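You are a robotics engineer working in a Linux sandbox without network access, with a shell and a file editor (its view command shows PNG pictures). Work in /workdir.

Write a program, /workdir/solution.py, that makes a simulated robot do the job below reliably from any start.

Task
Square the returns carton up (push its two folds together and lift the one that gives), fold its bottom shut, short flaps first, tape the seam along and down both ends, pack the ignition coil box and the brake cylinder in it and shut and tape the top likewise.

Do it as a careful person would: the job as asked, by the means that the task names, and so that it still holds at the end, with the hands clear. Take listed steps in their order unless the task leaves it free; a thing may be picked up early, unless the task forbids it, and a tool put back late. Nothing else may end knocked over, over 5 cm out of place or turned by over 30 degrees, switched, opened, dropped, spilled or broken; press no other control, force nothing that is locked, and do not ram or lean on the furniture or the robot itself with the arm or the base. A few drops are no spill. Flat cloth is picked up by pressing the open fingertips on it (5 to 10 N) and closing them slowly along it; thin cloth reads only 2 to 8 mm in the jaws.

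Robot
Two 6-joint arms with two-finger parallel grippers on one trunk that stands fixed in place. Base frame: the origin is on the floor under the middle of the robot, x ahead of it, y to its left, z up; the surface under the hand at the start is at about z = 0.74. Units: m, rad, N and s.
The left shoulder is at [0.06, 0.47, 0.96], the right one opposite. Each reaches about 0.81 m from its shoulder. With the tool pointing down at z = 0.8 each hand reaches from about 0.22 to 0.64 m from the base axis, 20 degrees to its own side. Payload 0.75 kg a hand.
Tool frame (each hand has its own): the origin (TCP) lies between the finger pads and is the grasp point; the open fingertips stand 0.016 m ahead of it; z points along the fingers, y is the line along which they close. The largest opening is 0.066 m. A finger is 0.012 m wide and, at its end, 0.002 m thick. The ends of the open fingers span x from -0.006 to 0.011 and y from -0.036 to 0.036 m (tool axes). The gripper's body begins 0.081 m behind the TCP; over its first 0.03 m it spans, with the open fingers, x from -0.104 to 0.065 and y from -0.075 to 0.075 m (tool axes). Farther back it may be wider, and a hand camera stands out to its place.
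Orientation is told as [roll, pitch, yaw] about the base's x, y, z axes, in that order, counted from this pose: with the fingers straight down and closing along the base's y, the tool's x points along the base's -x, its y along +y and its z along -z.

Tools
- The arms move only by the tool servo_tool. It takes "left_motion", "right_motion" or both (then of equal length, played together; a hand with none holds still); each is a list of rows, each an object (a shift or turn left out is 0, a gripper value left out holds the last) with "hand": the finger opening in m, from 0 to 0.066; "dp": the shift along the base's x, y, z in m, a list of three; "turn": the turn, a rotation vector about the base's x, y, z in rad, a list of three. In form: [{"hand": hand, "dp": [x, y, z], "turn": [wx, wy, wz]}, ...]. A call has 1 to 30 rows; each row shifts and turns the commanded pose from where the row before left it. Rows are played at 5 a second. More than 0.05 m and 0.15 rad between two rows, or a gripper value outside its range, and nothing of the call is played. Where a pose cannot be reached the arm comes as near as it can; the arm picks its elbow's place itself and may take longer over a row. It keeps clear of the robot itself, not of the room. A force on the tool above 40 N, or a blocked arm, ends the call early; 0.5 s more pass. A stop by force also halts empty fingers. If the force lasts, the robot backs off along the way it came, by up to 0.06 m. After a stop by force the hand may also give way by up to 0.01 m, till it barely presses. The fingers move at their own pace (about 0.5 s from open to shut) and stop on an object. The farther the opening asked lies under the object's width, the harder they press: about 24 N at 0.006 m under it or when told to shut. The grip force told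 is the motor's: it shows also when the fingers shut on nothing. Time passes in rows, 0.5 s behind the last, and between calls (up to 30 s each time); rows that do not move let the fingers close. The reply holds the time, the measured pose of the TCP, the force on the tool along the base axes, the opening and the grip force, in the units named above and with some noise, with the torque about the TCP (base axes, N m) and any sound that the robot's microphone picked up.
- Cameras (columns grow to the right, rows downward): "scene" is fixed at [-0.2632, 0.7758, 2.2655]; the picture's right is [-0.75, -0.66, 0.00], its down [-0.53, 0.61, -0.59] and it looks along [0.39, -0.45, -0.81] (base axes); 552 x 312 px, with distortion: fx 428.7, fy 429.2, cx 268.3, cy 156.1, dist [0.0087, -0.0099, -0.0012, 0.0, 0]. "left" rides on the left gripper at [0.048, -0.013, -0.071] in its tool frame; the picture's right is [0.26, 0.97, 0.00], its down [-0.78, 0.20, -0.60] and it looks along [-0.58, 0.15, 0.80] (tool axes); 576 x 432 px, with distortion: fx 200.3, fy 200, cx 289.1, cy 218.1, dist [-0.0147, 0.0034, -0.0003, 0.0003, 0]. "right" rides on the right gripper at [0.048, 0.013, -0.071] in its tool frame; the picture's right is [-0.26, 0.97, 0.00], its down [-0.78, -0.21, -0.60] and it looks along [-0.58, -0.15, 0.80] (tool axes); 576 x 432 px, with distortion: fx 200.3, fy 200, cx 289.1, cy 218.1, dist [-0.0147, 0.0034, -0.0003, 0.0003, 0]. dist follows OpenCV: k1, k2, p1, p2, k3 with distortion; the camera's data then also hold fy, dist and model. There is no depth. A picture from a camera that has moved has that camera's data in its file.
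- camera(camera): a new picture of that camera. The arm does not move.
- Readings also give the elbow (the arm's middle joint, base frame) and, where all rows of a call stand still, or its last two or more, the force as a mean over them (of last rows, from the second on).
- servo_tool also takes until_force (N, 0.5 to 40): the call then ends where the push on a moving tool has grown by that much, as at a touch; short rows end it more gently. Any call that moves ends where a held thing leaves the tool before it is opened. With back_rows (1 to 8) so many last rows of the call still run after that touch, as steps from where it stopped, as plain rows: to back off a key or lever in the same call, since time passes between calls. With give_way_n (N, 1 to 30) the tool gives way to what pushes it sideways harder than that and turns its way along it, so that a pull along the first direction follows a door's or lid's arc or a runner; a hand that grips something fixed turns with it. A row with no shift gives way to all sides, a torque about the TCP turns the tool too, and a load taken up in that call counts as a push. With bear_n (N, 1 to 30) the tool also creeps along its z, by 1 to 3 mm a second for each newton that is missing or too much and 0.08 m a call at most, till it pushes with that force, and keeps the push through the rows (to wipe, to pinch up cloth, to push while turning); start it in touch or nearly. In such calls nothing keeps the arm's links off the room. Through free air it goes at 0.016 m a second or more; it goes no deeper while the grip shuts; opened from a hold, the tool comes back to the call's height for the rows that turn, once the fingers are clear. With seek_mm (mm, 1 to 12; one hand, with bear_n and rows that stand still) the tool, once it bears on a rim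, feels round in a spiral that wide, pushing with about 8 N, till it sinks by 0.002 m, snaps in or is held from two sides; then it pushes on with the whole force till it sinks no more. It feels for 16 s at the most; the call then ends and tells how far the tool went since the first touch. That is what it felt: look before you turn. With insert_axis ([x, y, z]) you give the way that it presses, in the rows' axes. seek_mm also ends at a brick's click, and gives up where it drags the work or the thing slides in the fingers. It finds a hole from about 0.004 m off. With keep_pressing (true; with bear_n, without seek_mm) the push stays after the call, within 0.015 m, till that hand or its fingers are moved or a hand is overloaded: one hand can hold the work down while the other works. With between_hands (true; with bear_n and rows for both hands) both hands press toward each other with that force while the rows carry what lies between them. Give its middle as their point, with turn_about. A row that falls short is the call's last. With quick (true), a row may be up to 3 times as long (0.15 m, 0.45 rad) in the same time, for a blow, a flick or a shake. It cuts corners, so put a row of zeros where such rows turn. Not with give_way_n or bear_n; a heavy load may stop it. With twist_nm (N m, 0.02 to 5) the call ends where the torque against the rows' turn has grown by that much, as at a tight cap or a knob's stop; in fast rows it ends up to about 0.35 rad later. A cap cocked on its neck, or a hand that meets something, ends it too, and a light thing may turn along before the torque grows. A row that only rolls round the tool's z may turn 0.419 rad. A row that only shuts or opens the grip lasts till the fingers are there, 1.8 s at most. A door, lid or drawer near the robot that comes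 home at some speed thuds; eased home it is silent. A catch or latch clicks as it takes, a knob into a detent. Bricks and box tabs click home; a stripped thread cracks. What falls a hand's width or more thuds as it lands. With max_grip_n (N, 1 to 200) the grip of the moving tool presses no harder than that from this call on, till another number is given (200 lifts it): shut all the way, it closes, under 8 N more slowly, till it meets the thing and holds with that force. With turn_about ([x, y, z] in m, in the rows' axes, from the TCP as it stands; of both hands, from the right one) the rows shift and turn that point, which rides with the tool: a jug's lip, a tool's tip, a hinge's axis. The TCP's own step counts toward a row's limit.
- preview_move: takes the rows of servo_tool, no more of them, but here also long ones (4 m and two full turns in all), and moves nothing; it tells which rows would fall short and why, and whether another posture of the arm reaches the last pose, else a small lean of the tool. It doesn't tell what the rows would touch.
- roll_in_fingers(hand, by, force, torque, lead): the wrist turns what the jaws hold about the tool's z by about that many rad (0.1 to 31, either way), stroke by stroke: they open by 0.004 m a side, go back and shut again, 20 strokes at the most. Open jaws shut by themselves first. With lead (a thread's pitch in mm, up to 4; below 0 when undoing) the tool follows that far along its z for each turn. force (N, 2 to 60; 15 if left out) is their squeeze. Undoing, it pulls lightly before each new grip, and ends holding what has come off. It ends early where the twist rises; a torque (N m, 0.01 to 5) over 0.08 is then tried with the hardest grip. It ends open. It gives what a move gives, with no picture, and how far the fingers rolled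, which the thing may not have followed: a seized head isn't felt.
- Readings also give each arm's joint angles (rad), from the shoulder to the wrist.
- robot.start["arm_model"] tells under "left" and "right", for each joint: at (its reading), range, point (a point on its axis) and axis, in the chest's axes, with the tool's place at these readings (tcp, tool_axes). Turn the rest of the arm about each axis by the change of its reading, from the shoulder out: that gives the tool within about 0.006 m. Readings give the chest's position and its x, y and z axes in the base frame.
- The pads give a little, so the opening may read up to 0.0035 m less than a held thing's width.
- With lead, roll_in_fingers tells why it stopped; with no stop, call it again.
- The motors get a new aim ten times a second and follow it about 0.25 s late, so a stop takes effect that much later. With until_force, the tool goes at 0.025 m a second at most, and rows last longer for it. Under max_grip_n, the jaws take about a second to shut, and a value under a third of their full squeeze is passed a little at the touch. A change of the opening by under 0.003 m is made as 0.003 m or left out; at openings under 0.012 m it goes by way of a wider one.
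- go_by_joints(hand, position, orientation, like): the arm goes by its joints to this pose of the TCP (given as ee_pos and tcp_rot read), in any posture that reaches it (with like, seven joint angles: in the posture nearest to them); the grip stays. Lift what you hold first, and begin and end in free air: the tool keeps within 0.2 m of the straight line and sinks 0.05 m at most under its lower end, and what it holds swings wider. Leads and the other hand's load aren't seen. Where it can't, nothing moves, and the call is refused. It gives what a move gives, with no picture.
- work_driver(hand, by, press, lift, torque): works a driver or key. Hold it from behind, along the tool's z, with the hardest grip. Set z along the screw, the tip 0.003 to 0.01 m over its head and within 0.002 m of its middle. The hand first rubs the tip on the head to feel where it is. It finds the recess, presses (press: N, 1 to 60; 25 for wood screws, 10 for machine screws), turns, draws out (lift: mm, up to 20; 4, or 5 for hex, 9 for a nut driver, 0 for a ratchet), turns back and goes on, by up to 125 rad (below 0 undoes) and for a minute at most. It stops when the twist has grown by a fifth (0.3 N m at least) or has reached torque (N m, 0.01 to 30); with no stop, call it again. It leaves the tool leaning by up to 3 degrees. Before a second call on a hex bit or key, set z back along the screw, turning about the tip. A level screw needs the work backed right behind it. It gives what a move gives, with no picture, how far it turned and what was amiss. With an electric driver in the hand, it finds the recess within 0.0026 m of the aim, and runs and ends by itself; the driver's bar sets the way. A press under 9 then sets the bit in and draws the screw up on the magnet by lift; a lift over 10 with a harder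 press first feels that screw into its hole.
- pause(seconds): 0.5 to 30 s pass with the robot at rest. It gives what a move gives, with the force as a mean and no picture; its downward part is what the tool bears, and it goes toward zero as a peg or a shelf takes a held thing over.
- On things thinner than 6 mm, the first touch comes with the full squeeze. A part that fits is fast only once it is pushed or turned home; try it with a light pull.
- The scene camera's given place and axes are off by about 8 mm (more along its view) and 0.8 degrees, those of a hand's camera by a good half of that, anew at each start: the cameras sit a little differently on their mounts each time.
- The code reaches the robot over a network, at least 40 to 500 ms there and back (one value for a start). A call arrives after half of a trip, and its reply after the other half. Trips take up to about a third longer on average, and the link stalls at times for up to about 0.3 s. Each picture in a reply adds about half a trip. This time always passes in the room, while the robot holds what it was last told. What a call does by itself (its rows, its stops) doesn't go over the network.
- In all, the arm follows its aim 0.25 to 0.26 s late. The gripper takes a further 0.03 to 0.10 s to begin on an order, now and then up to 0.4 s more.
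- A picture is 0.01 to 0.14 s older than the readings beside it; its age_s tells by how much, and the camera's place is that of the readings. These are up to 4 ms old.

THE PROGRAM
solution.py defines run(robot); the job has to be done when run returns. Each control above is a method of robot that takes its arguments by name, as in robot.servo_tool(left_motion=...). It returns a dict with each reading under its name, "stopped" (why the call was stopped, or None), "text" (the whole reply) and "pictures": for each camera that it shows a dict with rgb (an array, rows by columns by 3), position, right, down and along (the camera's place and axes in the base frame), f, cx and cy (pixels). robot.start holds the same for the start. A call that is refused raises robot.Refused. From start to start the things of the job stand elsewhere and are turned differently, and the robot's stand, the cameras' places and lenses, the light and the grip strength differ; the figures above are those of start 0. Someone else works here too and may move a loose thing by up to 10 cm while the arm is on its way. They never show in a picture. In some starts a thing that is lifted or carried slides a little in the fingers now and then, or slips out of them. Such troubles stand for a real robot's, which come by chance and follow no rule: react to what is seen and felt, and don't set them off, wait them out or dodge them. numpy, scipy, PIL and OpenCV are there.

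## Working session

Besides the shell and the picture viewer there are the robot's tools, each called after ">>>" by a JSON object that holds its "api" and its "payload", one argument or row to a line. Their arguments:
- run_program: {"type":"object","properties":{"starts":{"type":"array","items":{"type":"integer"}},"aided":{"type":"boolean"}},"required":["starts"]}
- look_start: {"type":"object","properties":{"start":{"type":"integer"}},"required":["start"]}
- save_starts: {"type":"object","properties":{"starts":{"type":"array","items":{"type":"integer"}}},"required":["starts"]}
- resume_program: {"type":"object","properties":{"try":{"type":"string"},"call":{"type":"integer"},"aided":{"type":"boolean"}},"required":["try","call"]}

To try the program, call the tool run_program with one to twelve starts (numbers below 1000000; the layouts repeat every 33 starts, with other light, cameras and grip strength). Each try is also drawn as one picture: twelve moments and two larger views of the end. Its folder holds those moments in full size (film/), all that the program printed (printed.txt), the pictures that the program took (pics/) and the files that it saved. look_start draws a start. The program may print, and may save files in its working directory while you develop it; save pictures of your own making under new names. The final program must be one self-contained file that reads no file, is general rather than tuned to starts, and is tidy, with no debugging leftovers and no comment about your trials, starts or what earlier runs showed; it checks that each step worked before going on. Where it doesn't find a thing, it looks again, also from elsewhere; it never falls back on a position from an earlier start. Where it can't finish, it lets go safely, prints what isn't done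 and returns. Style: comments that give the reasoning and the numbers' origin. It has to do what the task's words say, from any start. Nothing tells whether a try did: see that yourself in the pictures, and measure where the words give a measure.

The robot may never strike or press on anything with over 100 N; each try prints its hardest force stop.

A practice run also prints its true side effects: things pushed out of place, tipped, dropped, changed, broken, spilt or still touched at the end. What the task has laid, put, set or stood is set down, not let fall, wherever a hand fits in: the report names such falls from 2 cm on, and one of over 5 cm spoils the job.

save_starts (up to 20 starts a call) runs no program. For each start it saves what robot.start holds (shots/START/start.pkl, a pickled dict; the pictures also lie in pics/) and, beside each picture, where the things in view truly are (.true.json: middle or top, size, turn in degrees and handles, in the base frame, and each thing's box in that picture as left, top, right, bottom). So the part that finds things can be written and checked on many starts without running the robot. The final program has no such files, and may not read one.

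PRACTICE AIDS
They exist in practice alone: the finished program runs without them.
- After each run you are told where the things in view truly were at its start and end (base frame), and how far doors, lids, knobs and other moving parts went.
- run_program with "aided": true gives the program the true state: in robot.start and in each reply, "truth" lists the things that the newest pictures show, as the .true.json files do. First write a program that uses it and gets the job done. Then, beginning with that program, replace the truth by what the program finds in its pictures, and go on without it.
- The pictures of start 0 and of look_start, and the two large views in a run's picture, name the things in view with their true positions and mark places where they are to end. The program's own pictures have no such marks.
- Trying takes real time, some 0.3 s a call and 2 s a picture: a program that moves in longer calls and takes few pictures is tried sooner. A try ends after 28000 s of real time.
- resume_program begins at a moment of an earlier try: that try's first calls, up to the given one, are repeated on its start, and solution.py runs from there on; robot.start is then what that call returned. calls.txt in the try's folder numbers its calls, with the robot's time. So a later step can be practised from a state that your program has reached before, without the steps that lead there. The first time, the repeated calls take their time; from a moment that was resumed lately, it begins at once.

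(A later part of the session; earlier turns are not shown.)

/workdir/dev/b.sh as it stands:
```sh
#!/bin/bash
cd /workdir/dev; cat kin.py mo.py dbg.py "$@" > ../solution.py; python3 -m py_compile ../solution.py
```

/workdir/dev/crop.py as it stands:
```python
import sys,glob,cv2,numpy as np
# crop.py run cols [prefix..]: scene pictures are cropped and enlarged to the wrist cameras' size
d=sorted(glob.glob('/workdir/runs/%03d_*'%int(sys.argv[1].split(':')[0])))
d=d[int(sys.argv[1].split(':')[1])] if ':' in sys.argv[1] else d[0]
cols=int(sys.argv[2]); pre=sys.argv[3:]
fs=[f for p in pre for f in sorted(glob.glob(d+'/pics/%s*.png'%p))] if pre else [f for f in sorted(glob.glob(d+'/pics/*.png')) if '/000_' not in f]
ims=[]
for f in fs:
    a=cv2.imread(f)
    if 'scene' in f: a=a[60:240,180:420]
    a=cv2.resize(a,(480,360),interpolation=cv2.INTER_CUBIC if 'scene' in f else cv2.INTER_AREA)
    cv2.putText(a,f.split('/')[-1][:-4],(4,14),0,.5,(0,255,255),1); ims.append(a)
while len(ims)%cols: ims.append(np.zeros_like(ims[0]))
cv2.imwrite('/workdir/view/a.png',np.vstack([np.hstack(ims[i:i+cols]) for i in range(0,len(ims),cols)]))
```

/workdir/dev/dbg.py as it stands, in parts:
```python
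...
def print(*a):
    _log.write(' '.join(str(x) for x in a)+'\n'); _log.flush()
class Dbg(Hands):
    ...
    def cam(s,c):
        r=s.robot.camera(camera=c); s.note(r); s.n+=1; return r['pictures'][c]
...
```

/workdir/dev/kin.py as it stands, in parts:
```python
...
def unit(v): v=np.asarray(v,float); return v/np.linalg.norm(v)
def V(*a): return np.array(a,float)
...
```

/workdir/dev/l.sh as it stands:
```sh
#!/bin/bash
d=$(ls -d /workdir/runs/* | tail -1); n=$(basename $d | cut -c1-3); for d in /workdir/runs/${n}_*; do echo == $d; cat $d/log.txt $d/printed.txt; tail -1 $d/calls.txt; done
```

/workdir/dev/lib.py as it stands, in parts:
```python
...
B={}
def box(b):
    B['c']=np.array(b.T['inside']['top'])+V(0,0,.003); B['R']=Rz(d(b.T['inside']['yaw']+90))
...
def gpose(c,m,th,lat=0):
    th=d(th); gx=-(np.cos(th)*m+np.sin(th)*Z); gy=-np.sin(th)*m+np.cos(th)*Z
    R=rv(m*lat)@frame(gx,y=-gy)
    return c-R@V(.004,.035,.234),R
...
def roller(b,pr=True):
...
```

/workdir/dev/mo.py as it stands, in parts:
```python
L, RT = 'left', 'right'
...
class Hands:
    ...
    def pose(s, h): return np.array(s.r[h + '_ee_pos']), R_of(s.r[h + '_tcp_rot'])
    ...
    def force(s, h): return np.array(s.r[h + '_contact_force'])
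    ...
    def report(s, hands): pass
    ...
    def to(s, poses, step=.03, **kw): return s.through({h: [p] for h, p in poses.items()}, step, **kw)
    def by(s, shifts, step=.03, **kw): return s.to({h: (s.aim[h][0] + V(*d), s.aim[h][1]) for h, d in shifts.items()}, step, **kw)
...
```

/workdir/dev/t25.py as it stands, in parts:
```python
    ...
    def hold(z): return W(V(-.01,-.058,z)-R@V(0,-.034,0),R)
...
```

View /workdir/view/a.png

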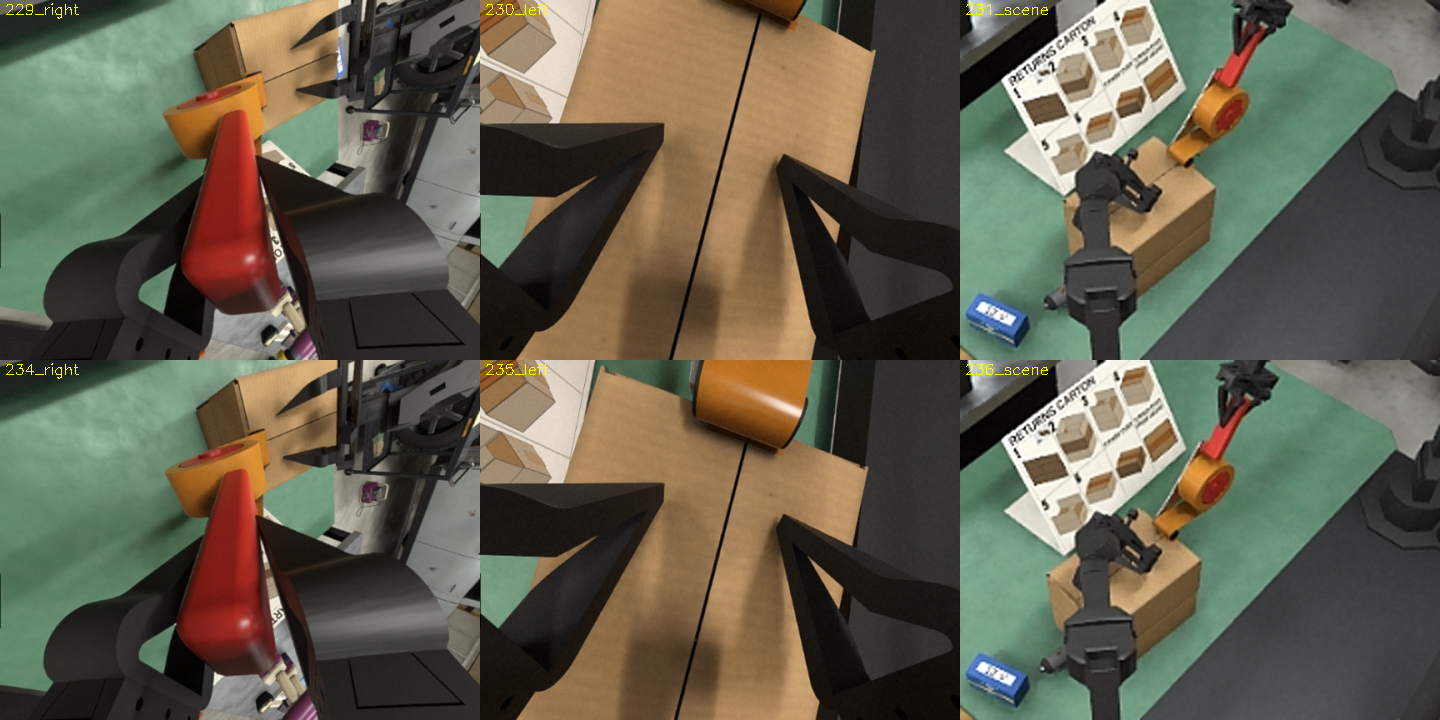

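```bash
cd /workdir && cat > dev/t27.py <<'EOF'
def run(robot):
    b=Dbg(robot); b.cam('scene'); box(b); b.cam(RT); roller(b); b.report([L,RT])
    m=B['R']@V(0,1,0)
    for i in range(3):
        b.by({RT:(0,0,.015)},step=.004); roller(b); b.report([L])
    b.cam(L); b.cam(RT); b.cam('scene')
    for i in range(3):
        b.by({RT:(0,-.02,.01)},step=.004); roller(b); b.report([L])
    b.cam(L); b.cam(RT); b.cam('scene')
EOF
dev/b.sh lib.py t27.py
```

```text
(no output)
```

>>> {"api": "resume_program", "payload": {
  "try": "044_start0",
  "call": 196,
  "aided": true
}}

```text
start 0: the program ran to its end; ended at 305 s after 14 calls; force stops 0; side effects: returns back bottom is still touched; returns front bottom is still touched; returns gun is still touched; picture: runs/045_start0/film.png
truly, at the start (base frame, m): returns carton middle [0.352, -0.065, 0.742], turned -90.0 degrees; ignition coil box middle [0.461, 0.373, 0.767], turned -166.0 degrees; returns carton inside top [0.307, -0.065, 0.828], turned -90.0 degrees; brake cylinder middle [0.409, 0.245, 0.763], turned 80.0 degrees; returns carton left wall middle [0.352, -0.03, 0.749], turned to 2.0 degrees (shut 90.0, open 0.0); returns carton left bottom flap middle [0.262, -0.03, 0.749], turned to 0.0 degrees (shut 90.0, open 0.0); returns carton front bottom flap middle [0.258, -0.065, 0.742], turned to 0.0 degrees (shut 90.0, open 0.0); returns carton left top flap middle [0.442, -0.03, 0.749], turned to 0.0 degrees (shut 90.0, open 0.0); returns carton front top flap middle [0.446, -0.065, 0.742], turned to 0.0 degrees (shut 90.0, open 0.0); returns carton back wall middle [0.352, -0.235, 0.752], turned to 178.0 degrees (shut 90.0, open 0.0); returns carton back bottom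 flap middle [0.258, -0.235, 0.752], turned to 0.0 degrees (shut 90.0, open 0.0); returns carton back top flap middle [0.446, -0.235, 0.752], turned to 0.0 degrees (shut 90.0, open 0.0); carton leaflet middle [0.682, -0.15, 0.873], turned -90.0 degrees
truly, at the end (base frame, m): returns carton middle [0.292, 0.1, 0.876], turned -96.0 degrees; ignition coil box middle [0.461, 0.373, 0.767], turned -166.0 degrees; returns carton inside top [0.378, 0.091, 0.921], turned -96.0 degrees; brake cylinder middle [0.41, 0.255, 0.763], turned 82.0 degrees; returns carton right bottom flap middle [0.37, 0.013, 0.924], turned to 89.6 degrees (shut 90.0, open 0.0); returns carton back bottom flap middle [0.422, 0.086, 0.93], turned to 86.6 degrees (shut 90.0, open 0.0); returns carton front bottom flap middle [0.335, 0.096, 0.929], turned to 87.0 degrees (shut 90.0, open 0.0); returns carton right wall middle [0.365, -0.03, 0.876], turned to 89.9 degrees (shut 90.0, open 0.0); returns carton back wall middle [0.465, 0.082, 0.876], turned to 90.1 degrees (shut 90.0, open 0.0); red tape gun middle [0.355, -0.197, 1.101], turned 86.0 degrees; returns carton left bottom flap middle [0.387, 0.169, 0.924], turned to 89.6 degrees (shut 90.0, open 0.0); returns carton right top flap middle [0.365, -0.03, 0.787], turned to 0.0 degrees (shut 90.0, open 0.0); returns carton left wall middle [0.392, 0.212, 0.876], turned to 89.9 degrees (shut 90.0, open 0.0); returns carton front top flap middle [0.292, 0.101, 0.783], turned to 0.0 degrees (shut 90.0, open 0.0); returns carton left top flap middle [0.391, 0.21, 0.787], turned to 2.9 degrees (shut 90.0, open 0.0); carton leaflet middle [0.682, -0.15, 0.873], turned -90.0 degrees
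truly, parts that move: returns carton left wall turns from 90 (shut) to 0 (open) degrees: 2 at the start, 2 to 90 on the way, 89.9 at the end; returns carton left bottom flap turns from 90 (shut) to 0 (open) degrees: 0 at the start, 0 to 89.6 on the way, 89.6 at the end; returns carton front bottom flap turns from 90 (shut) to 0 (open) degrees: 0 at the start, 0 to 87.5 on the way, 87 at the end; returns carton left top flap turns from 90 (shut) to 0 (open) degrees: 0 at the start, 0 to 3 on the way, 2.9 at the end; returns carton front top flap turns from 90 (shut) to 0 (open) degrees: 0 at the start, -0.9 to 0 on the way, 0 at the end; returns carton back wall turns from 90 (shut) to 0 (open) degrees: 178 at the start, 90 to 178 on the way, 90.1 at the end; returns carton back bottom flap turns from 90 (shut) to 0 (open) degrees: 0 at the start, 0 to 87.7 on the way, 86.6 at the end; returns carton back top flap turns from 90 (shut) to 0 (open) degrees: 0 at the start, 0 to 0 on the way, 0 at the end
```

```bash
cd /workdir && dev/l.sh; python3 dev/crop.py 45 3 $(ls runs/045*/pics | grep png | tail -6 | cut -c1-3)
```

```text
== /workdir/runs/045_start0
     roller [   6. -115.   21.] th 123 lat -0 blade [-140.   18.]
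#2 t294 L(372,39,942) e0,0,0 r0 F-1,1,2 w66 R(362,-182,1123) e0,0,0 r0 F-6,-8,-2 w22 c[.378,.091,.921] y-6 W89.9 b:l90,r90,f88,b88 t:l3,r0,f0
#3 t296 R(362,-177,1129) e0,5,-8 r1 F-7,-4,-10 w22 c[.378,.091,.921] y-6 W89.9 b:l90,r90,f87,b87 t:l3,r0,f0
     roller [   1. -112.   25.] th 122 lat 1 blade [-137.   22.]
#3 t296 L(372,39,942) e0,0,0 r0 F0,2,3 w66 c[.378,.091,.921] y-6 W89.9 b:l90,r90,f87,b87 t:l3,r0,f0
#4 t297 R(362,-176,1145) e1,6,-8 r1 F-6,-4,-10 w22 c[.378,.091,.921] y-6 W89.9 b:l90,r90,f87,b87 t:l3,r0,f0
     roller [   1. -111.   41.] th 122 lat 1 blade [-136.   38.]
#4 t297 L(372,39,942) e0,0,0 r0 F-1,1,4 w66 c[.378,.091,.921] y-6 W89.9 b:l90,r90,f87,b87 t:l3,r0,f0
#5 t298 R(361,-176,1160) e-1,6,-8 r1 F-6,-6,-11 w22 c[.378,.091,.921] y-6 W89.9 b:l90,r90,f87,b87 t:l3,r0,f0
     roller [  -2. -113.   56.] th 122 lat 1 blade [-138.   53.]
#5 t298 L(372,39,943) e0,0,0 r0 F-1,2,4 w66 c[.378,.091,.921] y-6 W89.9 b:l90,r90,f87,b87 t:l3,r0,f0
#9 t301 R(362,-194,1169) e0,7,-9 r1 F3,4,-6 w22 c[.378,.091,.921] y-6 W89.9 b:l90,r90,f87,b87 t:l3,r0,f0
     roller [   3. -131.   65.] th 122 lat 1 blade [-156.   62.]
#9 t301 L(372,39,943) e0,0,0 r0 F0,1,3 w66 c[.378,.091,.921] y-6 W89.9 b:l90,r90,f87,b87 t:l3,r0,f0
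#10 t302 R(362,-214,1179) e0,8,-9 r1 F3,1,-5 w22 c[.378,.091,.921] y-6 W89.9 b:l90,r90,f87,b87 t:l3,r0,f0
     roller [   5. -150.   75.] th 122 lat 1 blade [-176.   72.]
#10 t302 L(372,39,943) e0,0,0 r0 F-1,1,4 w66 c[.378,.091,.921] y-6 W89.9 b:l90,r90,f87,b87 t:l3,r0,f0
#11 t304 R(361,-235,1188) e-1,6,-10 r1 F2,1,-8 w22 c[.378,.091,.921] y-6 W89.9 b:l90,r90,f87,b87 t:l3,r0,f0
     roller [   5. -171.   84.] th 122 lat 1 blade [-197.   81.]
#11 t304 L(372,39,943) e0,0,0 r0 F-1,1,4 w66 c[.378,.091,.921] y-6 W89.9 b:l90,r90,f87,b87 t:l3,r0,f0
210 304.5 s camera
```

View /workdir/view/a.png

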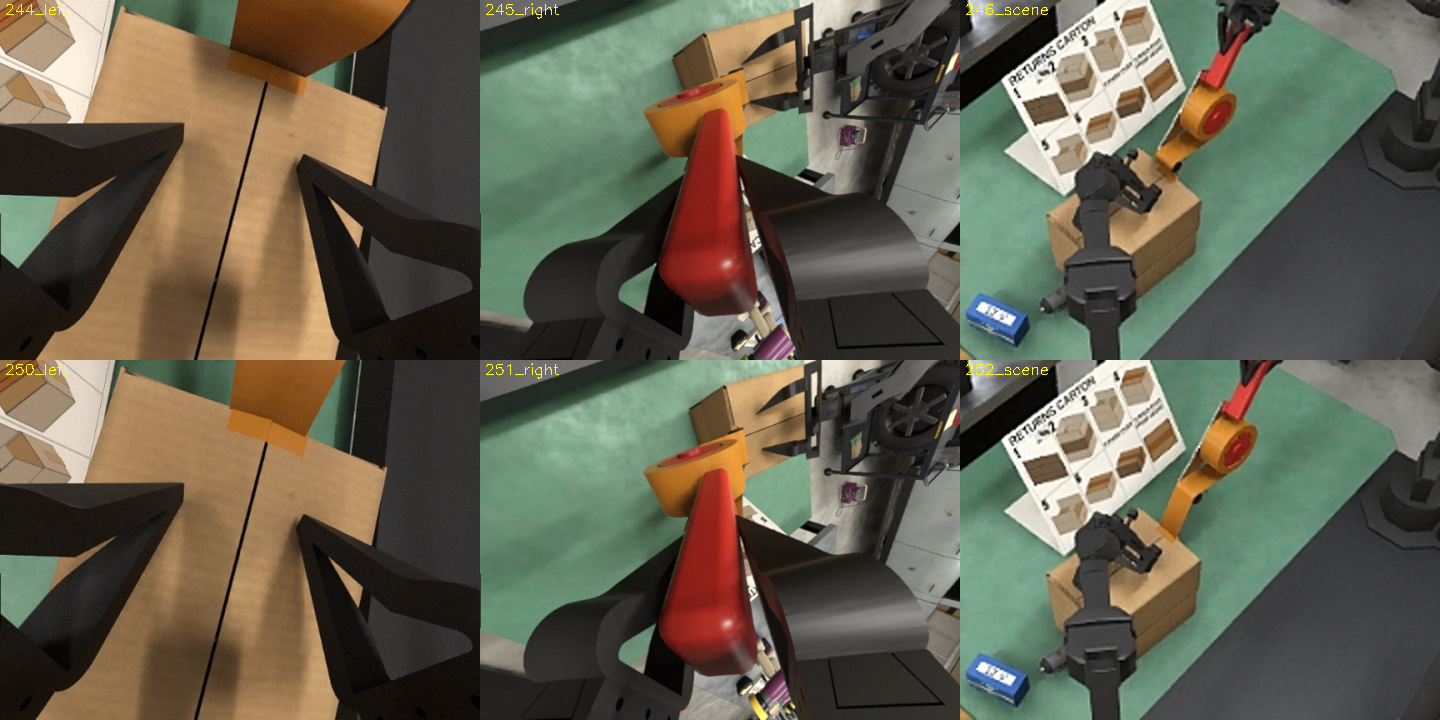

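```bash
cd /workdir
cat > dev/t27.py <<'EOF'
def run(robot):
    b=Dbg(robot); b.cam('scene'); box(b); b.cam(RT); b.report([L])
    b.hold([L],10,bear_n=12,insert_axis=[0,0,-1],keep_pressing=True)
    m=B['R']@V(0,1,0)
    def G(y,z,th=120): return gpose(B['c']+B['R']@V(0,y,z),m,th)
    def go(y,z,th=120,step=.004): b.to({RT:G(y,z,th)},step=step); roller(b); print('     L',b.force(L),b.pose(L)[0])
    go(-.14,-.03); go(-.12,-.03); go(-.112,-.03); go(-.112,-.01); go(-.112,.01); go(-.115,.03)
    go(-.10,.03); go(-.09,.02); go(-.07,.015); go(-.05,.015); b.cam(RT); b.cam(L); b.cam('scene')
    go(-.03,.03); b.cam(RT); b.cam(L); b.cam('scene')
EOF
dev/b.sh lib.py t27.py
```

```text
(no output)
```

>>> {"api": "resume_program", "payload": {
  "try": "043_start0",
  "call": 175,
  "aided": true
}}

```text
start 0: the program ran to its end; ended at 296 s after 20 calls; force stops 0; side effects: returns back bottom is still touched; returns front bottom is still touched; returns gun is still touched; picture: runs/046_start0/film.png
truly, at the start (base frame, m): returns carton middle [0.352, -0.065, 0.742], turned -90.0 degrees; ignition coil box middle [0.461, 0.373, 0.767], turned -166.0 degrees; returns carton inside top [0.307, -0.065, 0.828], turned -90.0 degrees; brake cylinder middle [0.409, 0.245, 0.763], turned 80.0 degrees; returns carton left wall middle [0.352, -0.03, 0.749], turned to 2.0 degrees (shut 90.0, open 0.0); returns carton left bottom flap middle [0.262, -0.03, 0.749], turned to 0.0 degrees (shut 90.0, open 0.0); returns carton front bottom flap middle [0.258, -0.065, 0.742], turned to 0.0 degrees (shut 90.0, open 0.0); returns carton left top flap middle [0.442, -0.03, 0.749], turned to 0.0 degrees (shut 90.0, open 0.0); returns carton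 front top flap middle [0.446, -0.065, 0.742], turned to 0.0 degrees (shut 90.0, open 0.0); returns carton back wall middle [0.352, -0.235, 0.752], turned to 178.0 degrees (shut 90.0, open 0.0); returns carton back bottom flap middle [0.258, -0.235, 0.752], turned to 0.0 degrees (shut 90.0, open 0.0); returns carton back top flap middle [0.446, -0.235, 0.752], turned to 0.0 degrees (shut 90.0, open 0.0); carton leaflet middle [0.682, -0.15, 0.873], turned -90.0 degrees
truly, at the end (base frame, m): returns carton middle [0.294, 0.019, 0.876], turned -96.0 degrees; ignition coil box middle [0.461, 0.373, 0.767], turned -166.0 degrees; returns carton inside top [0.381, 0.011, 0.92], turned -96.0 degrees; brake cylinder middle [0.409, 0.245, 0.763], turned 80.0 degrees; returns carton left bottom flap middle [0.389, 0.089, 0.922], turned to 90.0 degrees (shut 90.0, open 0.0); returns carton front bottom flap middle [0.337, 0.015, 0.926], turned to 90.3 degrees (shut 90.0, open 0.0); returns carton back bottom flap middle [0.424, 0.007, 0.926], turned to 89.5 degrees (shut 90.0, open 0.0); returns carton left wall middle [0.393, 0.132, 0.876], turned to 90.3 degrees (shut 90.0, open 0.0); returns carton right bottom flap middle [0.373, -0.067, 0.922], turned to 90.0 degrees (shut 90.0, open 0.0); returns carton back wall middle [0.467, 0.003, 0.875], turned to 89.7 degrees (shut 90.0, open 0.0); red tape gun middle [0.373, -0.197, 1.061], turned 83.0 degrees; returns carton right wall middle [0.368, -0.11, 0.876], turned to 90.3 degrees (shut 90.0, open 0.0); returns carton left top flap middle [0.392, 0.133, 0.786], turned to -0.0 degrees (shut 90.0, open 0.0); returns carton front top flap middle [0.29, 0.02, 0.783], turned to -3.9 degrees (shut 90.0, open 0.0); returns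 carton right top flap middle [0.367, -0.11, 0.786], turned to 0.0 degrees (shut 90.0, open 0.0); carton leaflet middle [0.682, -0.15, 0.873], turned -90.0 degrees
truly, parts that move: returns carton left wall turns from 90 (shut) to 0 (open) degrees: 2 at the start, 2 to 90.3 on the way, 90.3 at the end; returns carton left bottom flap turns from 90 (shut) to 0 (open) degrees: 0 at the start, 0 to 90 on the way, 90 at the end; returns carton front bottom flap turns from 90 (shut) to 0 (open) degrees: 0 at the start, 0 to 90.3 on the way, 90.3 at the end; returns carton left top flap turns from 90 (shut) to 0 (open) degrees: 0 at the start, 0 to 0 on the way, -0 at the end; returns carton front top flap turns from 90 (shut) to 0 (open) degrees: 0 at the start, -3.9 to 0 on the way, -3.9 at the end; returns carton back wall turns from 90 (shut) to 0 (open) degrees: 178 at the start, 89.7 to 178 on the way, 89.7 at the end; returns carton back bottom flap turns from 90 (shut) to 0 (open) degrees: 0 at the start, 0 to 89.5 on the way, 89.5 at the end; returns carton back top flap turns from 90 (shut) to 0 (open) degrees: 0 at the start, 0 to 0 on the way, 0 at the end
```

```bash
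cd /workdir && dev/l.sh; python3 dev/crop.py 46 3 $(ls runs/046*/pics | grep png | tail -6 | cut -c1-3)
```

```text
== /workdir/runs/046_start0
#2 t274 L(370,37,943) e0,0,0 r0 F-1,1,5 w66 c[.373,.008,.921] y-6 W88.1 b:l90,r90,f86,b86 t:r0,f-1
#3 t277 L(372,35,939) e2,-2,-4 r1 F1,2,14 w66 c[.374,.007,.921] y-6 W88.5 b:l90,r90,f90,b89 t:r0,f-1
#4 t279 R(348,-280,1071) e1,-2,-8 r1 F-7,-4,-9 w22 c[.374,.007,.921] y-6 W88.5 b:l90,r90,f90,b89 t:r0,f-1
     roller [   3. -140.  -39.] th 120 lat -1 blade [-165.  -41.]
     L [ 0.4  2.7 13.5] [0.3718 0.0352 0.939 ]
#5 t281 R(350,-264,1071) e1,-6,-8 r1 F-7,-6,-7 w23 c[.374,.006,.921] y-6 W88.5 b:l90,r90,f90,b89 t:r0,f-1
     roller [   3. -139.  -52.] th 114 lat -1 blade [-164.  -52.]
     L [ 1.2  2.1 14.4] [0.3718 0.0352 0.939 ]
#6 t282 R(353,-261,1069) e4,-10,-10 r2 F-6,-10,-7 w23 c[.374,.006,.921] y-6 W88.5 b:l90,r90,f90,b89 t:r0,f-1
     roller [   8. -138.  -57.] th 113 lat -2 blade [-163.  -56.]
     L [ 0.5  2.5 14.6] [0.3718 0.0353 0.9389]
  NOTE ['heard: rip']
#7 t284 R(354,-260,1088) e4,-10,-12 r2 F-5,-8,-9 w23 c[.374,.006,.921] y-6 W88.5 b:l90,r90,f90,b89 t:r0,f-1
     roller [   8. -138.  -38.] th 113 lat -2 blade [-163.  -37.]
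     L [ 0.2  1.7 14.2] [0.3718 0.0353 0.939 ]
  NOTE ['heard: rip']
#8 t286 R(354,-260,1107) e4,-10,-12 r2 F-7,-8,-9 w23 c[.374,.006,.921] y-6 W88.5 b:l90,r90,f90,b89 t:r0,f-1
     roller [   7. -139.  -19.] th 113 lat -1 blade [-164.  -18.]
     L [-0.1  3.1 14.6] [0.3718 0.0353 0.939 ]
  NOTE ['heard: rip, rip']
#9 t287 R(354,-260,1131) e5,-6,-8 r2 F-5,-6,-7 w23 c[.374,.006,.921] y-6 W88.5 b:l90,r90,f90,b89 t:r0,f-1
     roller [   9. -136.    7.] th 114 lat -2 blade [-161.    8.]
     L [-0.3  2.2 14.3] [0.3718 0.0353 0.939 ]
#10 t289 R(358,-254,1134) e7,-16,-5 r2 F-7,-14,1 w23 c[.376,.008,.92] y-6 W88.9 b:l90,r90,f90,b89 t:r0,f-2
     roller [  13. -132.   11.] th 114 lat -2 blade [-157.   12.]
     L [ 0.7  3.1 12.4] [0.3738 0.0368 0.9391]
#11 t290 R(365,-251,1134) e13,-22,4 r3 F-3,-18,15 w24 c[.381,.011,.92] y-6 W89.3 b:l90,r90,f90,b89 t:r0,f-4
     roller [  15. -132.   11.] th 114 lat -3 blade [-157.   12.]
     L [ 1.   4.7 13.4] [0.3781 0.0398 0.9387]
#12 t292 R(374,-238,1137) e20,-30,13 r5 F-7,-23,15 w27 c[.381,.011,.92] y-6 W90 b:l90,r90,f90,b89 t:r0,f-4
     roller [  16. -129.   12.] th 112 lat -1 blade [-154.   14.]
     L [ 0.   4.8 14.5] [0.3783 0.0399 0.9386]
#13 t294 R(379,-223,1143) e23,-35,19 r6 F-7,-24,19 w33 c[.381,.011,.92] y-6 W90.2 b:l90,r90,f90,b90 t:r0,f-4
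     roller [  21. -128.   12.] th 108 lat -2 blade [-154.   15.]
     L [ 0.8  5.3 14.6] [0.3783 0.0399 0.9386]
#17 t296 R(382,-200,1150) e23,-32,11 r5 F-5,-21,12 w40 c[.381,.011,.92] y-6 W90.3 b:l90,r90,f90,b90 t:l0,r0,f-4
     roller [  19. -128.   11.] th 103 lat -1 blade [-153.   17.]
     L [-0.5  5.  14.6] [0.3783 0.0399 0.9386]
195 296.3 s camera
```

View /workdir/view/a.png

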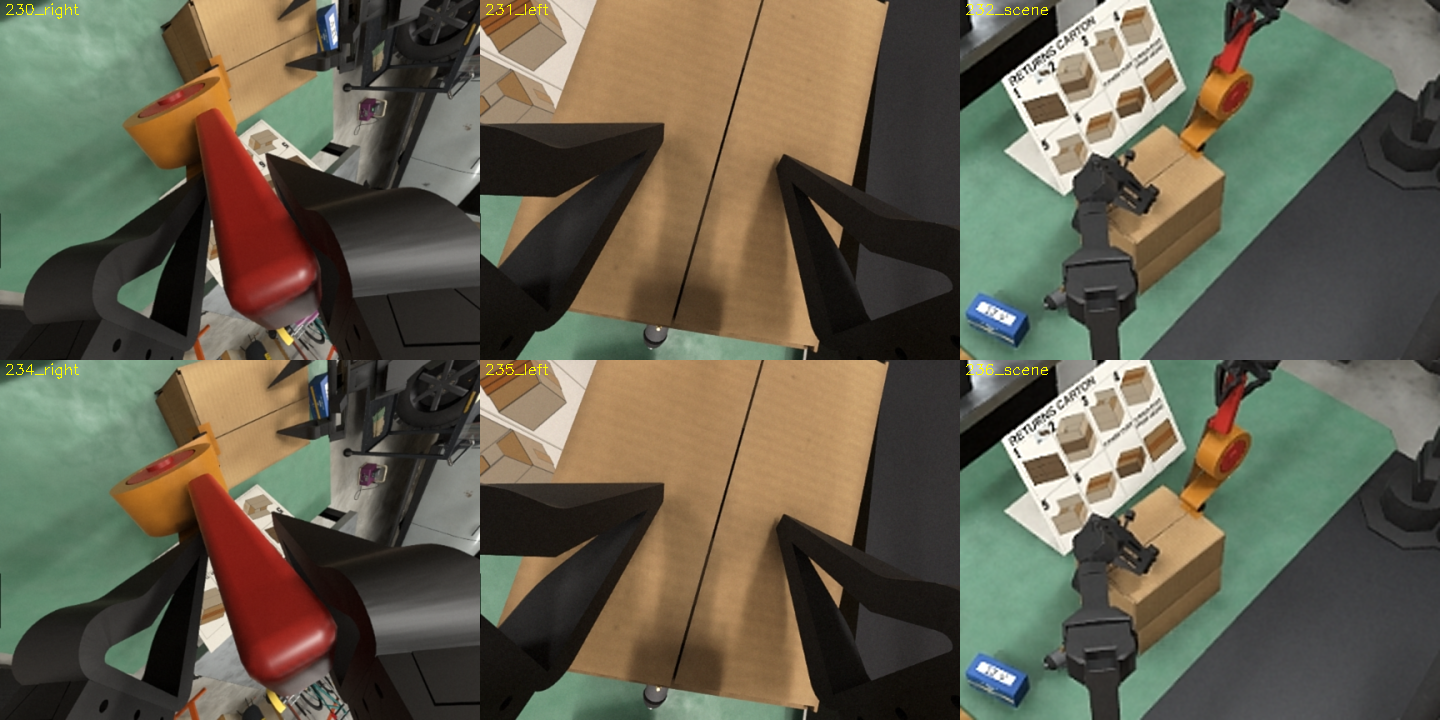

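```bash
cd /workdir
cat > dev/t27.py <<'EOF'
def run(robot):
    b=Dbg(robot); b.cam('scene'); box(b); b.cam(RT); b.report([L])
    b.hold([L],10,bear_n=12,insert_axis=[0,0,-1],keep_pressing=True)
    m=B['R']@V(0,1,0)
    def G(y,z,th=120): return gpose(B['c']+B['R']@V(0,y,z),m,th)
    def go(y,z,th=120,step=.004): b.to({RT:G(y,z,th)},step=step); roller(b); print('     L',b.force(L),b.pose(L)[0])
    def by(dy,dz,ax,n=2,step=.004):
        b.by({RT:m*dy+Z*dz},step=step,bear_n=n,insert_axis=unit(ax).tolist(),keep_pressing=True); roller(b); print('     L',b.force(L),b.pose(L)[0])
    go(-.14,-.025)
    b.hold([RT],15,bear_n=2,insert_axis=m.tolist(),keep_pressing=True); roller(b)
    for i in range(3): by(0,.018,m-Z*.3)
    for i in range(4): by(.005,.008,m-Z,step=.002)
    for i in range(3): by(.018,0,m*.3-Z)
    b.cam(RT); b.cam(L); b.cam('scene')
EOF
dev/b.sh lib.py t27.py
```

```text
(no output)
```

>>> {"api": "resume_program", "payload": {
  "try": "043_start0",
  "call": 175,
  "aided": true
}}

```text
start 0: the program ran to its end; ended at 299 s after 18 calls; force stops 0; side effects: returns back bottom is still touched; returns front bottom is still touched; returns gun is still touched; picture: runs/047_start0/film.png
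truly, at the start (base frame, m): returns carton middle [0.352, -0.065, 0.742], turned -90.0 degrees; ignition coil box middle [0.461, 0.373, 0.767], turned -166.0 degrees; returns carton inside top [0.307, -0.065, 0.828], turned -90.0 degrees; brake cylinder middle [0.409, 0.245, 0.763], turned 80.0 degrees; returns carton left wall middle [0.352, -0.03, 0.749], turned to 2.0 degrees (shut 90.0, open 0.0); returns carton left bottom flap middle [0.262, -0.03, 0.749], turned to 0.0 degrees (shut 90.0, open 0.0); returns carton front bottom flap middle [0.258, -0.065, 0.742], turned to 0.0 degrees (shut 90.0, open 0.0); returns carton left top flap middle [0.442, -0.03, 0.749], turned to 0.0 degrees (shut 90.0, open 0.0); returns carton front top flap middle [0.446, -0.065, 0.742], turned to 0.0 degrees (shut 90.0, open 0.0); returns carton back wall middle [0.352, -0.235, 0.752], turned to 178.0 degrees (shut 90.0, open 0.0); returns carton back bottom flap middle [0.258, -0.235, 0.752], turned to 0.0 degrees (shut 90.0, open 0.0); returns carton back top flap middle [0.446, -0.235, 0.752], turned to 0.0 degrees (shut 90.0, open 0.0); carton leaflet middle [0.682, -0.15, 0.873], turned -90.0 degrees
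truly, at the end (base frame, m): returns carton middle [0.288, 0.016, 0.876], turned -96.0 degrees; ignition coil box middle [0.461, 0.373, 0.767], turned -166.0 degrees; returns carton inside top [0.374, 0.006, 0.921], turned -96.0 degrees; brake cylinder middle [0.409, 0.245, 0.763], turned 80.0 degrees; returns carton left bottom flap middle [0.382, 0.083, 0.923], turned to 90.0 degrees (shut 90.0, open 0.0); returns carton front bottom flap middle [0.331, 0.011, 0.927], turned to 90.3 degrees (shut 90.0, open 0.0); returns carton back bottom flap middle [0.417, -0.003, 0.926], turned to 89.8 degrees (shut 90.0, open 0.0); returns carton left wall middle [0.387, 0.125, 0.876], turned to 88.5 degrees (shut 90.0, open 0.0); returns carton right bottom flap middle [0.366, -0.074, 0.923], turned to 90.0 degrees (shut 90.0, open 0.0); returns carton back wall middle [0.46, -0.007, 0.875], turned to 91.5 degrees (shut 90.0, open 0.0); red tape gun middle [0.356, -0.138, 1.04], turned 82.0 degrees; returns carton right wall middle [0.36, -0.117, 0.876], turned to 88.5 degrees (shut 90.0, open 0.0); returns carton front top flap middle [0.286, 0.016, 0.783], turned to -0.9 degrees (shut 90.0, open 0.0); returns carton right top flap middle [0.359, -0.117, 0.786], turned to 0.0 degrees (shut 90.0, open 0.0); carton leaflet middle [0.682, -0.15, 0.873], turned -90.0 degrees
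truly, parts that move: returns carton left wall turns from 90 (shut) to 0 (open) degrees: 2 at the start, 2 to 88.5 on the way, 88.5 at the end; returns carton left bottom flap turns from 90 (shut) to 0 (open) degrees: 0 at the start, 0 to 90 on the way, 90 at the end; returns carton front bottom flap turns from 90 (shut) to 0 (open) degrees: 0 at the start, 0 to 90.3 on the way, 90.3 at the end; returns carton left top flap turns from 90 (shut) to 0 (open) degrees: 0 at the start, 0 to 0 on the way, 0 at the end; returns carton front top flap turns from 90 (shut) to 0 (open) degrees: 0 at the start, -0.9 to 0 on the way, -0.9 at the end; returns carton back wall turns from 90 (shut) to 0 (open) degrees: 178 at the start, 91.5 to 178 on the way, 91.5 at the end; returns carton back bottom flap turns from 90 (shut) to 0 (open) degrees: 0 at the start, 0 to 89.8 on the way, 89.8 at the end; returns carton back top flap turns from 90 (shut) to 0 (open) degrees: 0 at the start, 0 to 0 on the way, 0 at the end
```

```bash
cd /workdir && dev/l.sh | sed 's/ b:l90.*//'; python3 dev/crop.py 47 3 $(ls runs/047*/pics | grep png | tail -3 | cut -c1-3)
```

```text
== /workdir/runs/047_start0
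#2 t274 L(370,37,943) e0,0,0 r0 F-1,1,5 w66 c[.373,.008,.921] y-6 W88.1
#3 t277 L(372,35,939) e1,-2,-4 r1 F1,2,14 w66 c[.374,.007,.921] y-6 W88.5
#4 t280 R(347,-281,1076) e0,-3,-9 r1 F-7,-4,-9 w22 c[.374,.007,.921] y-6 W88.5
     roller [   4. -140.  -35.] th 120 lat -2 blade [-165.  -37.]
     L [ 0.2  3.1 13.5] [0.3717 0.0352 0.939 ]
#5 t283 R(347,-280,1076) e0,-1,-8 r1 F-6,-4,-7 w22 c[.374,.007,.921] y-6 W88.5
     roller [   2. -138.  -35.] th 120 lat -1 blade [-164.  -37.]
#6 t285 R(348,-277,1092) e1,1,-10 r1 F-6,-2,-9 w22 c[.374,.007,.921] y-6 W88.5
     roller [   3. -140.  -21.] th 118 lat -1 blade [-166.  -23.]
     L [ 0.   2.4 13.6] [0.3717 0.0353 0.939 ]
#7 t286 R(348,-275,1110) e1,3,-10 r1 F-6,-4,-8 w22 c[.374,.007,.921] y-6 W88.5
     roller [   3. -140.   -5.] th 118 lat -1 blade [-165.   -6.]
     L [-0.5  2.  14.1] [0.3717 0.0353 0.939 ]
#8 t288 R(348,-270,1128) e1,8,-10 r1 F-7,-2,-10 w22 c[.374,.007,.921] y-6 W88.5
     roller [   1. -134.   15.] th 118 lat -1 blade [-160.   13.]
     L [ 0.2  3.2 14.2] [0.3717 0.0352 0.939 ]
#9 t289 R(348,-260,1133) e0,13,-13 r1 F-6,-2,-9 w22 c[.374,.007,.921] y-6 W88.5
     roller [  -0. -124.   19.] th 118 lat -1 blade [-149.   18.]
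     L [-0.1  2.1 13.8] [0.3717 0.0352 0.939 ]
#10 t291 R(349,-251,1137) e1,18,-18 r1 F-6,-2,-10 w22 c[.374,.007,.921] y-6 W88.5
     roller [  -1. -114.   23.] th 118 lat -1 blade [-139.   22.]
     L [-0.3  2.9 13.5] [0.3717 0.0352 0.939 ]
#11 t292 R(350,-241,1140) e1,22,-22 r1 F-6,-3,-9 w22 c[.374,.006,.921] y-6 W88.5
     roller [  -3. -104.   26.] th 118 lat -1 blade [-129.   25.]
     L [-0.6  2.9 13.6] [0.3717 0.0352 0.939 ]
#12 t294 R(351,-232,1143) e2,26,-27 r1 F-6,-3,-10 w22 c[.374,.006,.921] y-6 W88.5
     roller [ -3. -95.  29.] th 118 lat -1 blade [-121.   28.]
     L [-1.3  2.6 13.2] [0.3717 0.0352 0.939 ]
#13 t296 R(354,-213,1138) e3,27,-32 r1 F-7,-3,-9 w22 c[.374,.006,.921] y-6 W88.5
     roller [ -3. -77.  23.] th 118 lat -1 blade [-103.   22.]
     L [-0.2  3.  14.1] [0.3717 0.0352 0.939 ]
#14 t297 R(356,-193,1132) e3,29,-38 r1 F-6,-4,-7 w22 c[.374,.006,.921] y-6 W88.5
     roller [ -2. -56.  18.] th 118 lat -1 blade [-81.  17.]
     L [-0.5  3.4 13.2] [0.3717 0.0352 0.9389]
#15 t299 R(359,-174,1129) e4,31,-41 r1 F-5,-6,-6 w22 c[.374,.006,.921] y-6 W88.5
     roller [ -0. -32.  19.] th 120 lat -1 blade [-58.  17.]
     L [-0.9  3.8 13.3] [0.3718 0.0353 0.9388]
193 299.2 s camera
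```

View /workdir/view/a.png

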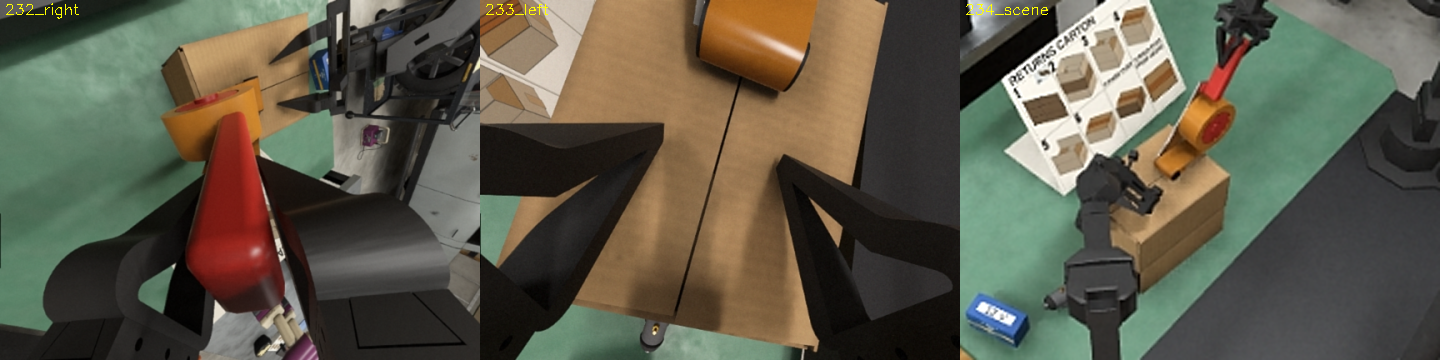

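```bash
cd /workdir
cat > dev/t28.py <<'EOF'
def run(robot):
    b=Dbg(robot); b.cam('scene'); box(b); b.cam(RT)
    b.hold([L],10,bear_n=12,insert_axis=[0,0,-1],keep_pressing=True)
    for i in range(3):
        b.by({L:(-.018,-.048,0)},step=.008,bear_n=12,insert_axis=[0,0,-1],keep_pressing=True)
    b.cam('scene'); box(b)
    m=B['R']@V(0,1,0)
    def G(y,z,th=115): return gpose(B['c']+B['R']@V(0,y,z),m,th)
    def by(dy,dz,ax,n=6,step=.004):
        b.by({RT:m*dy+Z*dz},step=step,bear_n=n,insert_axis=unit(ax).tolist(),keep_pressing=True); roller(b)
    b.to({RT:G(-.17,.0)},free=True); b.to({RT:G(-.14,-.025)},free=True); roller(b)
    b.hold([RT],10,bear_n=6,insert_axis=m.tolist(),keep_pressing=True); roller(b)
    for i in range(3): by(0,.018,m-Z*.3)
    for i in range(4): by(.005,.008,m-Z,step=.002)
    for i in range(3): by(.018,0,m*.3-Z,8)
    b.cam(RT); b.cam(L); b.cam('scene')
EOF
dev/b.sh lib.py t28.py
```

```text
(no output)
```

>>> {"api": "resume_program", "payload": {
  "try": "043_start0",
  "call": 171,
  "aided": true
}}

```text
start 0: the program ran to its end; ended at 302 s after 23 calls; force stops 0; side effects: returns back bottom is still touched; returns front bottom is still touched; returns gun is still touched; picture: runs/048_start0/film.png
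truly, at the start (base frame, m): returns carton middle [0.352, -0.065, 0.742], turned -90.0 degrees; ignition coil box middle [0.461, 0.373, 0.767], turned -166.0 degrees; returns carton inside top [0.307, -0.065, 0.828], turned -90.0 degrees; brake cylinder middle [0.409, 0.245, 0.763], turned 80.0 degrees; returns carton left wall middle [0.352, -0.03, 0.749], turned to 2.0 degrees (shut 90.0, open 0.0); returns carton left bottom flap middle [0.262, -0.03, 0.749], turned to 0.0 degrees (shut 90.0, open 0.0); returns carton front bottom flap middle [0.258, -0.065, 0.742], turned to 0.0 degrees (shut 90.0, open 0.0); returns carton left top flap middle [0.442, -0.03, 0.749], turned to 0.0 degrees (shut 90.0, open 0.0); returns carton front top flap middle [0.446, -0.065, 0.742], turned to 0.0 degrees (shut 90.0, open 0.0); returns carton back wall middle [0.352, -0.235, 0.752], turned to 178.0 degrees (shut 90.0, open 0.0); returns carton back bottom flap middle [0.258, -0.235, 0.752], turned to 0.0 degrees (shut 90.0, open 0.0); returns carton back top flap middle [0.446, -0.235, 0.752], turned to 0.0 degrees (shut 90.0, open 0.0); carton leaflet middle [0.682, -0.15, 0.873], turned -90.0 degrees
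truly, at the end (base frame, m): returns carton middle [0.254, -0.122, 0.876], turned -96.0 degrees; ignition coil box middle [0.461, 0.373, 0.767], turned -166.0 degrees; returns carton inside top [0.341, -0.131, 0.921], turned -96.0 degrees; brake cylinder middle [0.409, 0.245, 0.763], turned 80.0 degrees; returns carton left bottom flap middle [0.348, -0.054, 0.923], turned to 90.0 degrees (shut 90.0, open 0.0); returns carton front bottom flap middle [0.297, -0.126, 0.927], turned to 90.3 degrees (shut 90.0, open 0.0); returns carton back bottom flap middle [0.384, -0.138, 0.927], turned to 90.3 degrees (shut 90.0, open 0.0); returns carton left wall middle [0.353, -0.011, 0.876], turned to 89.0 degrees (shut 90.0, open 0.0); returns carton right bottom flap middle [0.333, -0.21, 0.923], turned to 90.0 degrees (shut 90.0, open 0.0); returns carton back wall middle [0.427, -0.142, 0.876], turned to 91.0 degrees (shut 90.0, open 0.0); red tape gun middle [0.334, -0.243, 1.043], turned 81.0 degrees; returns carton right wall middle [0.329, -0.253, 0.876], turned to 89.0 degrees (shut 90.0, open 0.0); returns carton left top flap middle [0.353, -0.011, 0.787], turned to -0.0 degrees (shut 90.0, open 0.0); returns carton front top flap middle [0.256, -0.122, 0.783], turned to 1.9 degrees (shut 90.0, open 0.0); returns carton right top flap middle [0.328, -0.253, 0.787], turned to 0.0 degrees (shut 90.0, open 0.0); carton leaflet middle [0.682, -0.15, 0.873], turned -90.0 degrees
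truly, parts that move: returns carton left wall turns from 90 (shut) to 0 (open) degrees: 2 at the start, 2 to 89.1 on the way, 89 at the end; returns carton left bottom flap turns from 90 (shut) to 0 (open) degrees: 0 at the start, 0 to 90 on the way, 90 at the end; returns carton front bottom flap turns from 90 (shut) to 0 (open) degrees: 0 at the start, 0 to 90.3 on the way, 90.3 at the end; returns carton left top flap turns from 90 (shut) to 0 (open) degrees: 0 at the start, 0 to 0 on the way, -0 at the end; returns carton front top flap turns from 90 (shut) to 0 (open) degrees: 0 at the start, -7.8 to 1.9 on the way, 1.9 at the end; returns carton back wall turns from 90 (shut) to 0 (open) degrees: 178 at the start, 90.9 to 178 on the way, 91 at the end; returns carton back bottom flap turns from 90 (shut) to 0 (open) degrees: 0 at the start, 0 to 90.3 on the way, 90.3 at the end; returns carton back top flap turns from 90 (shut) to 0 (open) degrees: 0 at the start, -0.4 to 10.3 on the way, -0.4 at the end
```

```bash
cd /workdir && dev/l.sh | sed 's/ b:l90,r90//'; python3 dev/crop.py 48 3 $(ls runs/048*/pics | grep png | tail -3 | cut -c1-3)
```

```text
== /workdir/runs/048_start0
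#3 t274 L(374,34,939) e4,-3,-4 r1 F-1,2,14 w66 c[.376,.005,.92] y-7 W88.5,f90,b89 t:r0,f-1,b10
#4 t276 L(366,-8,940) e14,4,-3 r3 F-4,9,14 w66 c[.369,-.037,.921] y-6 W88.9,f90,b90 t:r0,f0,b2
#5 t278 L(352,-55,940) e17,5,-3 r3 F-3,9,12 w66 c[.355,-.083,.921] y-6 W88.9,f90,b90 t:r0,f2,b0
#6 t280 L(338,-102,940) e21,5,-3 r3 F-3,12,12 w66 c[.341,-.13,.921] y-6 W88.9,f90,b90 t:r0,f2,b0
#8 t282 R(313,-431,1128) e0,-2,7 r1 F6,-1,0 w22 c[.341,-.13,.921] y-6 W88.9,f90,b90 t:l0,r0,f2,b0
#9 t283 R(316,-403,1096) e-1,-4,0 r1 F6,-2,1 w22 c[.341,-.13,.921] y-6 W88.9,f90,b90 t:l0,r0,f2,b0
     roller [  11. -140.  -31.] th 115 lat -3 blade [-165.  -31.]
#10 t286 R(315,-390,1096) e-1,10,0 r0 F-1,-3,-3 w22 c[.341,-.131,.921] y-6 W88.9,f90,b90 t:l0,r0,f2,b0
     roller [   8. -138.  -41.] th 111 lat -3 blade [-163.  -39.]
#11 t287 R(319,-384,1109) e2,16,-5 r1 F-6,-4,-10 w23 c[.341,-.131,.921] y-6 W88.9,f90,b90 t:l0,r0,f2,b0
     roller [   9. -139.  -32.] th 109 lat -3 blade [-164.  -29.]
  NOTE ['heard: rip']
#12 t289 R(320,-381,1124) e3,18,-8 r1 F-4,-5,-10 w23 c[.341,-.131,.921] y-6 W88.9,f90,b90 t:l0,r0,f2,b0
     roller [   8. -137.  -17.] th 109 lat -2 blade [-162.  -14.]
  NOTE ['heard: rip']
#13 t290 R(321,-380,1142) e4,20,-9 r2 F-6,-7,-11 w23 c[.341,-.131,.921] y-6 W89,f90,b90 t:l0,r0,f2,b0
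     roller [   9. -139.   -2.] th 108 lat -2 blade [-164.    1.]
#14 t292 R(322,-373,1147) e5,22,-11 r2 F-6,-7,-10 w25 c[.341,-.131,.921] y-6 W89,f90,b90 t:l0,r0,f2,b0
     roller [  10. -137.    1.] th 107 lat -3 blade [-163.    5.]
#15 t294 R(324,-367,1154) e6,23,-12 r2 F-6,-9,-6 w26 c[.341,-.131,.921] y-6 W89,f90,b90 t:l0,r0,f2,b0
     roller [  12. -137.    6.] th 105 lat -3 blade [-162.   10.]
  NOTE ['heard: rip']
#16 t296 R(321,-347,1163) e2,38,-11 r0 F-2,0,-8 w22 c[.341,-.131,.921] y-6 W89,f90,b90 t:l0,r0,f2,b0
     roller [  5. -74.  37.] th 117 lat -3 blade [-100.   36.]
#17 t297 R(322,-332,1161) e3,48,-21 r0 F-4,-1,-6 w22 c[.341,-.131,.921] y-6 W89.1,f90,b90 t:l0,r0,f2,b0
     roller [  2. -60.  35.] th 116 lat -2 blade [-86.  35.]
#18 t299 R(327,-309,1149) e6,53,-34 r1 F1,0,1 w22 c[.341,-.131,.921] y-6 W89.1,f90,b90 t:l0,r0,f2,b0
     roller [ 10. -36.  23.] th 117 lat -3 blade [-61.  23.]
  NOTE ['heard: snap, rip']
#19 t300 R(333,-297,1142) e10,47,-41 r2 F-2,-10,7 w22 c[.341,-.131,.921] y-6 W89.1,f90,b90 t:l0,r0,f2,b0
     roller [ 11. -21.  17.] th 117 lat -2 blade [-46.  17.]
  NOTE ['heard: rip']
#20 t302 R(336,-280,1141) e11,46,-41 r2 F-4,-10,5 w22 c[.341,-.131,.921] y-6 W89,f90,b90 t:l0,r0,f2,b0
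     roller [ 9. -3. 18.] th 118 lat -1 blade [-28.  17.]
194 302.2 s camera
```

View /workdir/view/a.png

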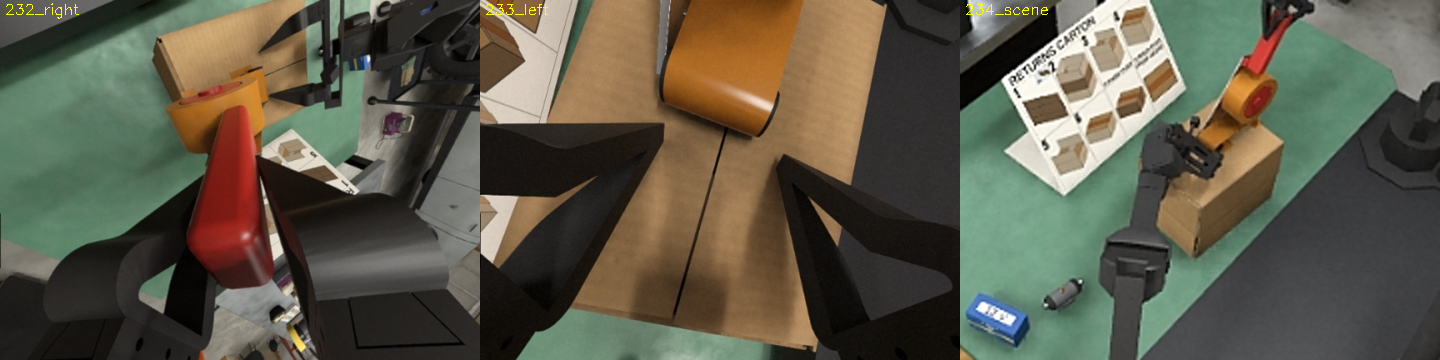

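```bash
cd /workdir && cat > dev/t28.py <<'EOF'
def run(robot):
    b=Dbg(robot); b.cam('scene'); box(b); b.cam(RT)
    b.by({RT:(0,0,.05)},step=.005); roller(b); b.cam(L); b.cam('scene')
    b.by({RT:(0,-.05,.03)},step=.005); roller(b); b.cam(L)
    b.by({RT:(0.02,-.17,-.03)},step=.01); roller(b); b.cam(L); b.cam(RT); b.cam('scene')
EOF
dev/b.sh lib.py t28.py
```

```text
(no output)
```

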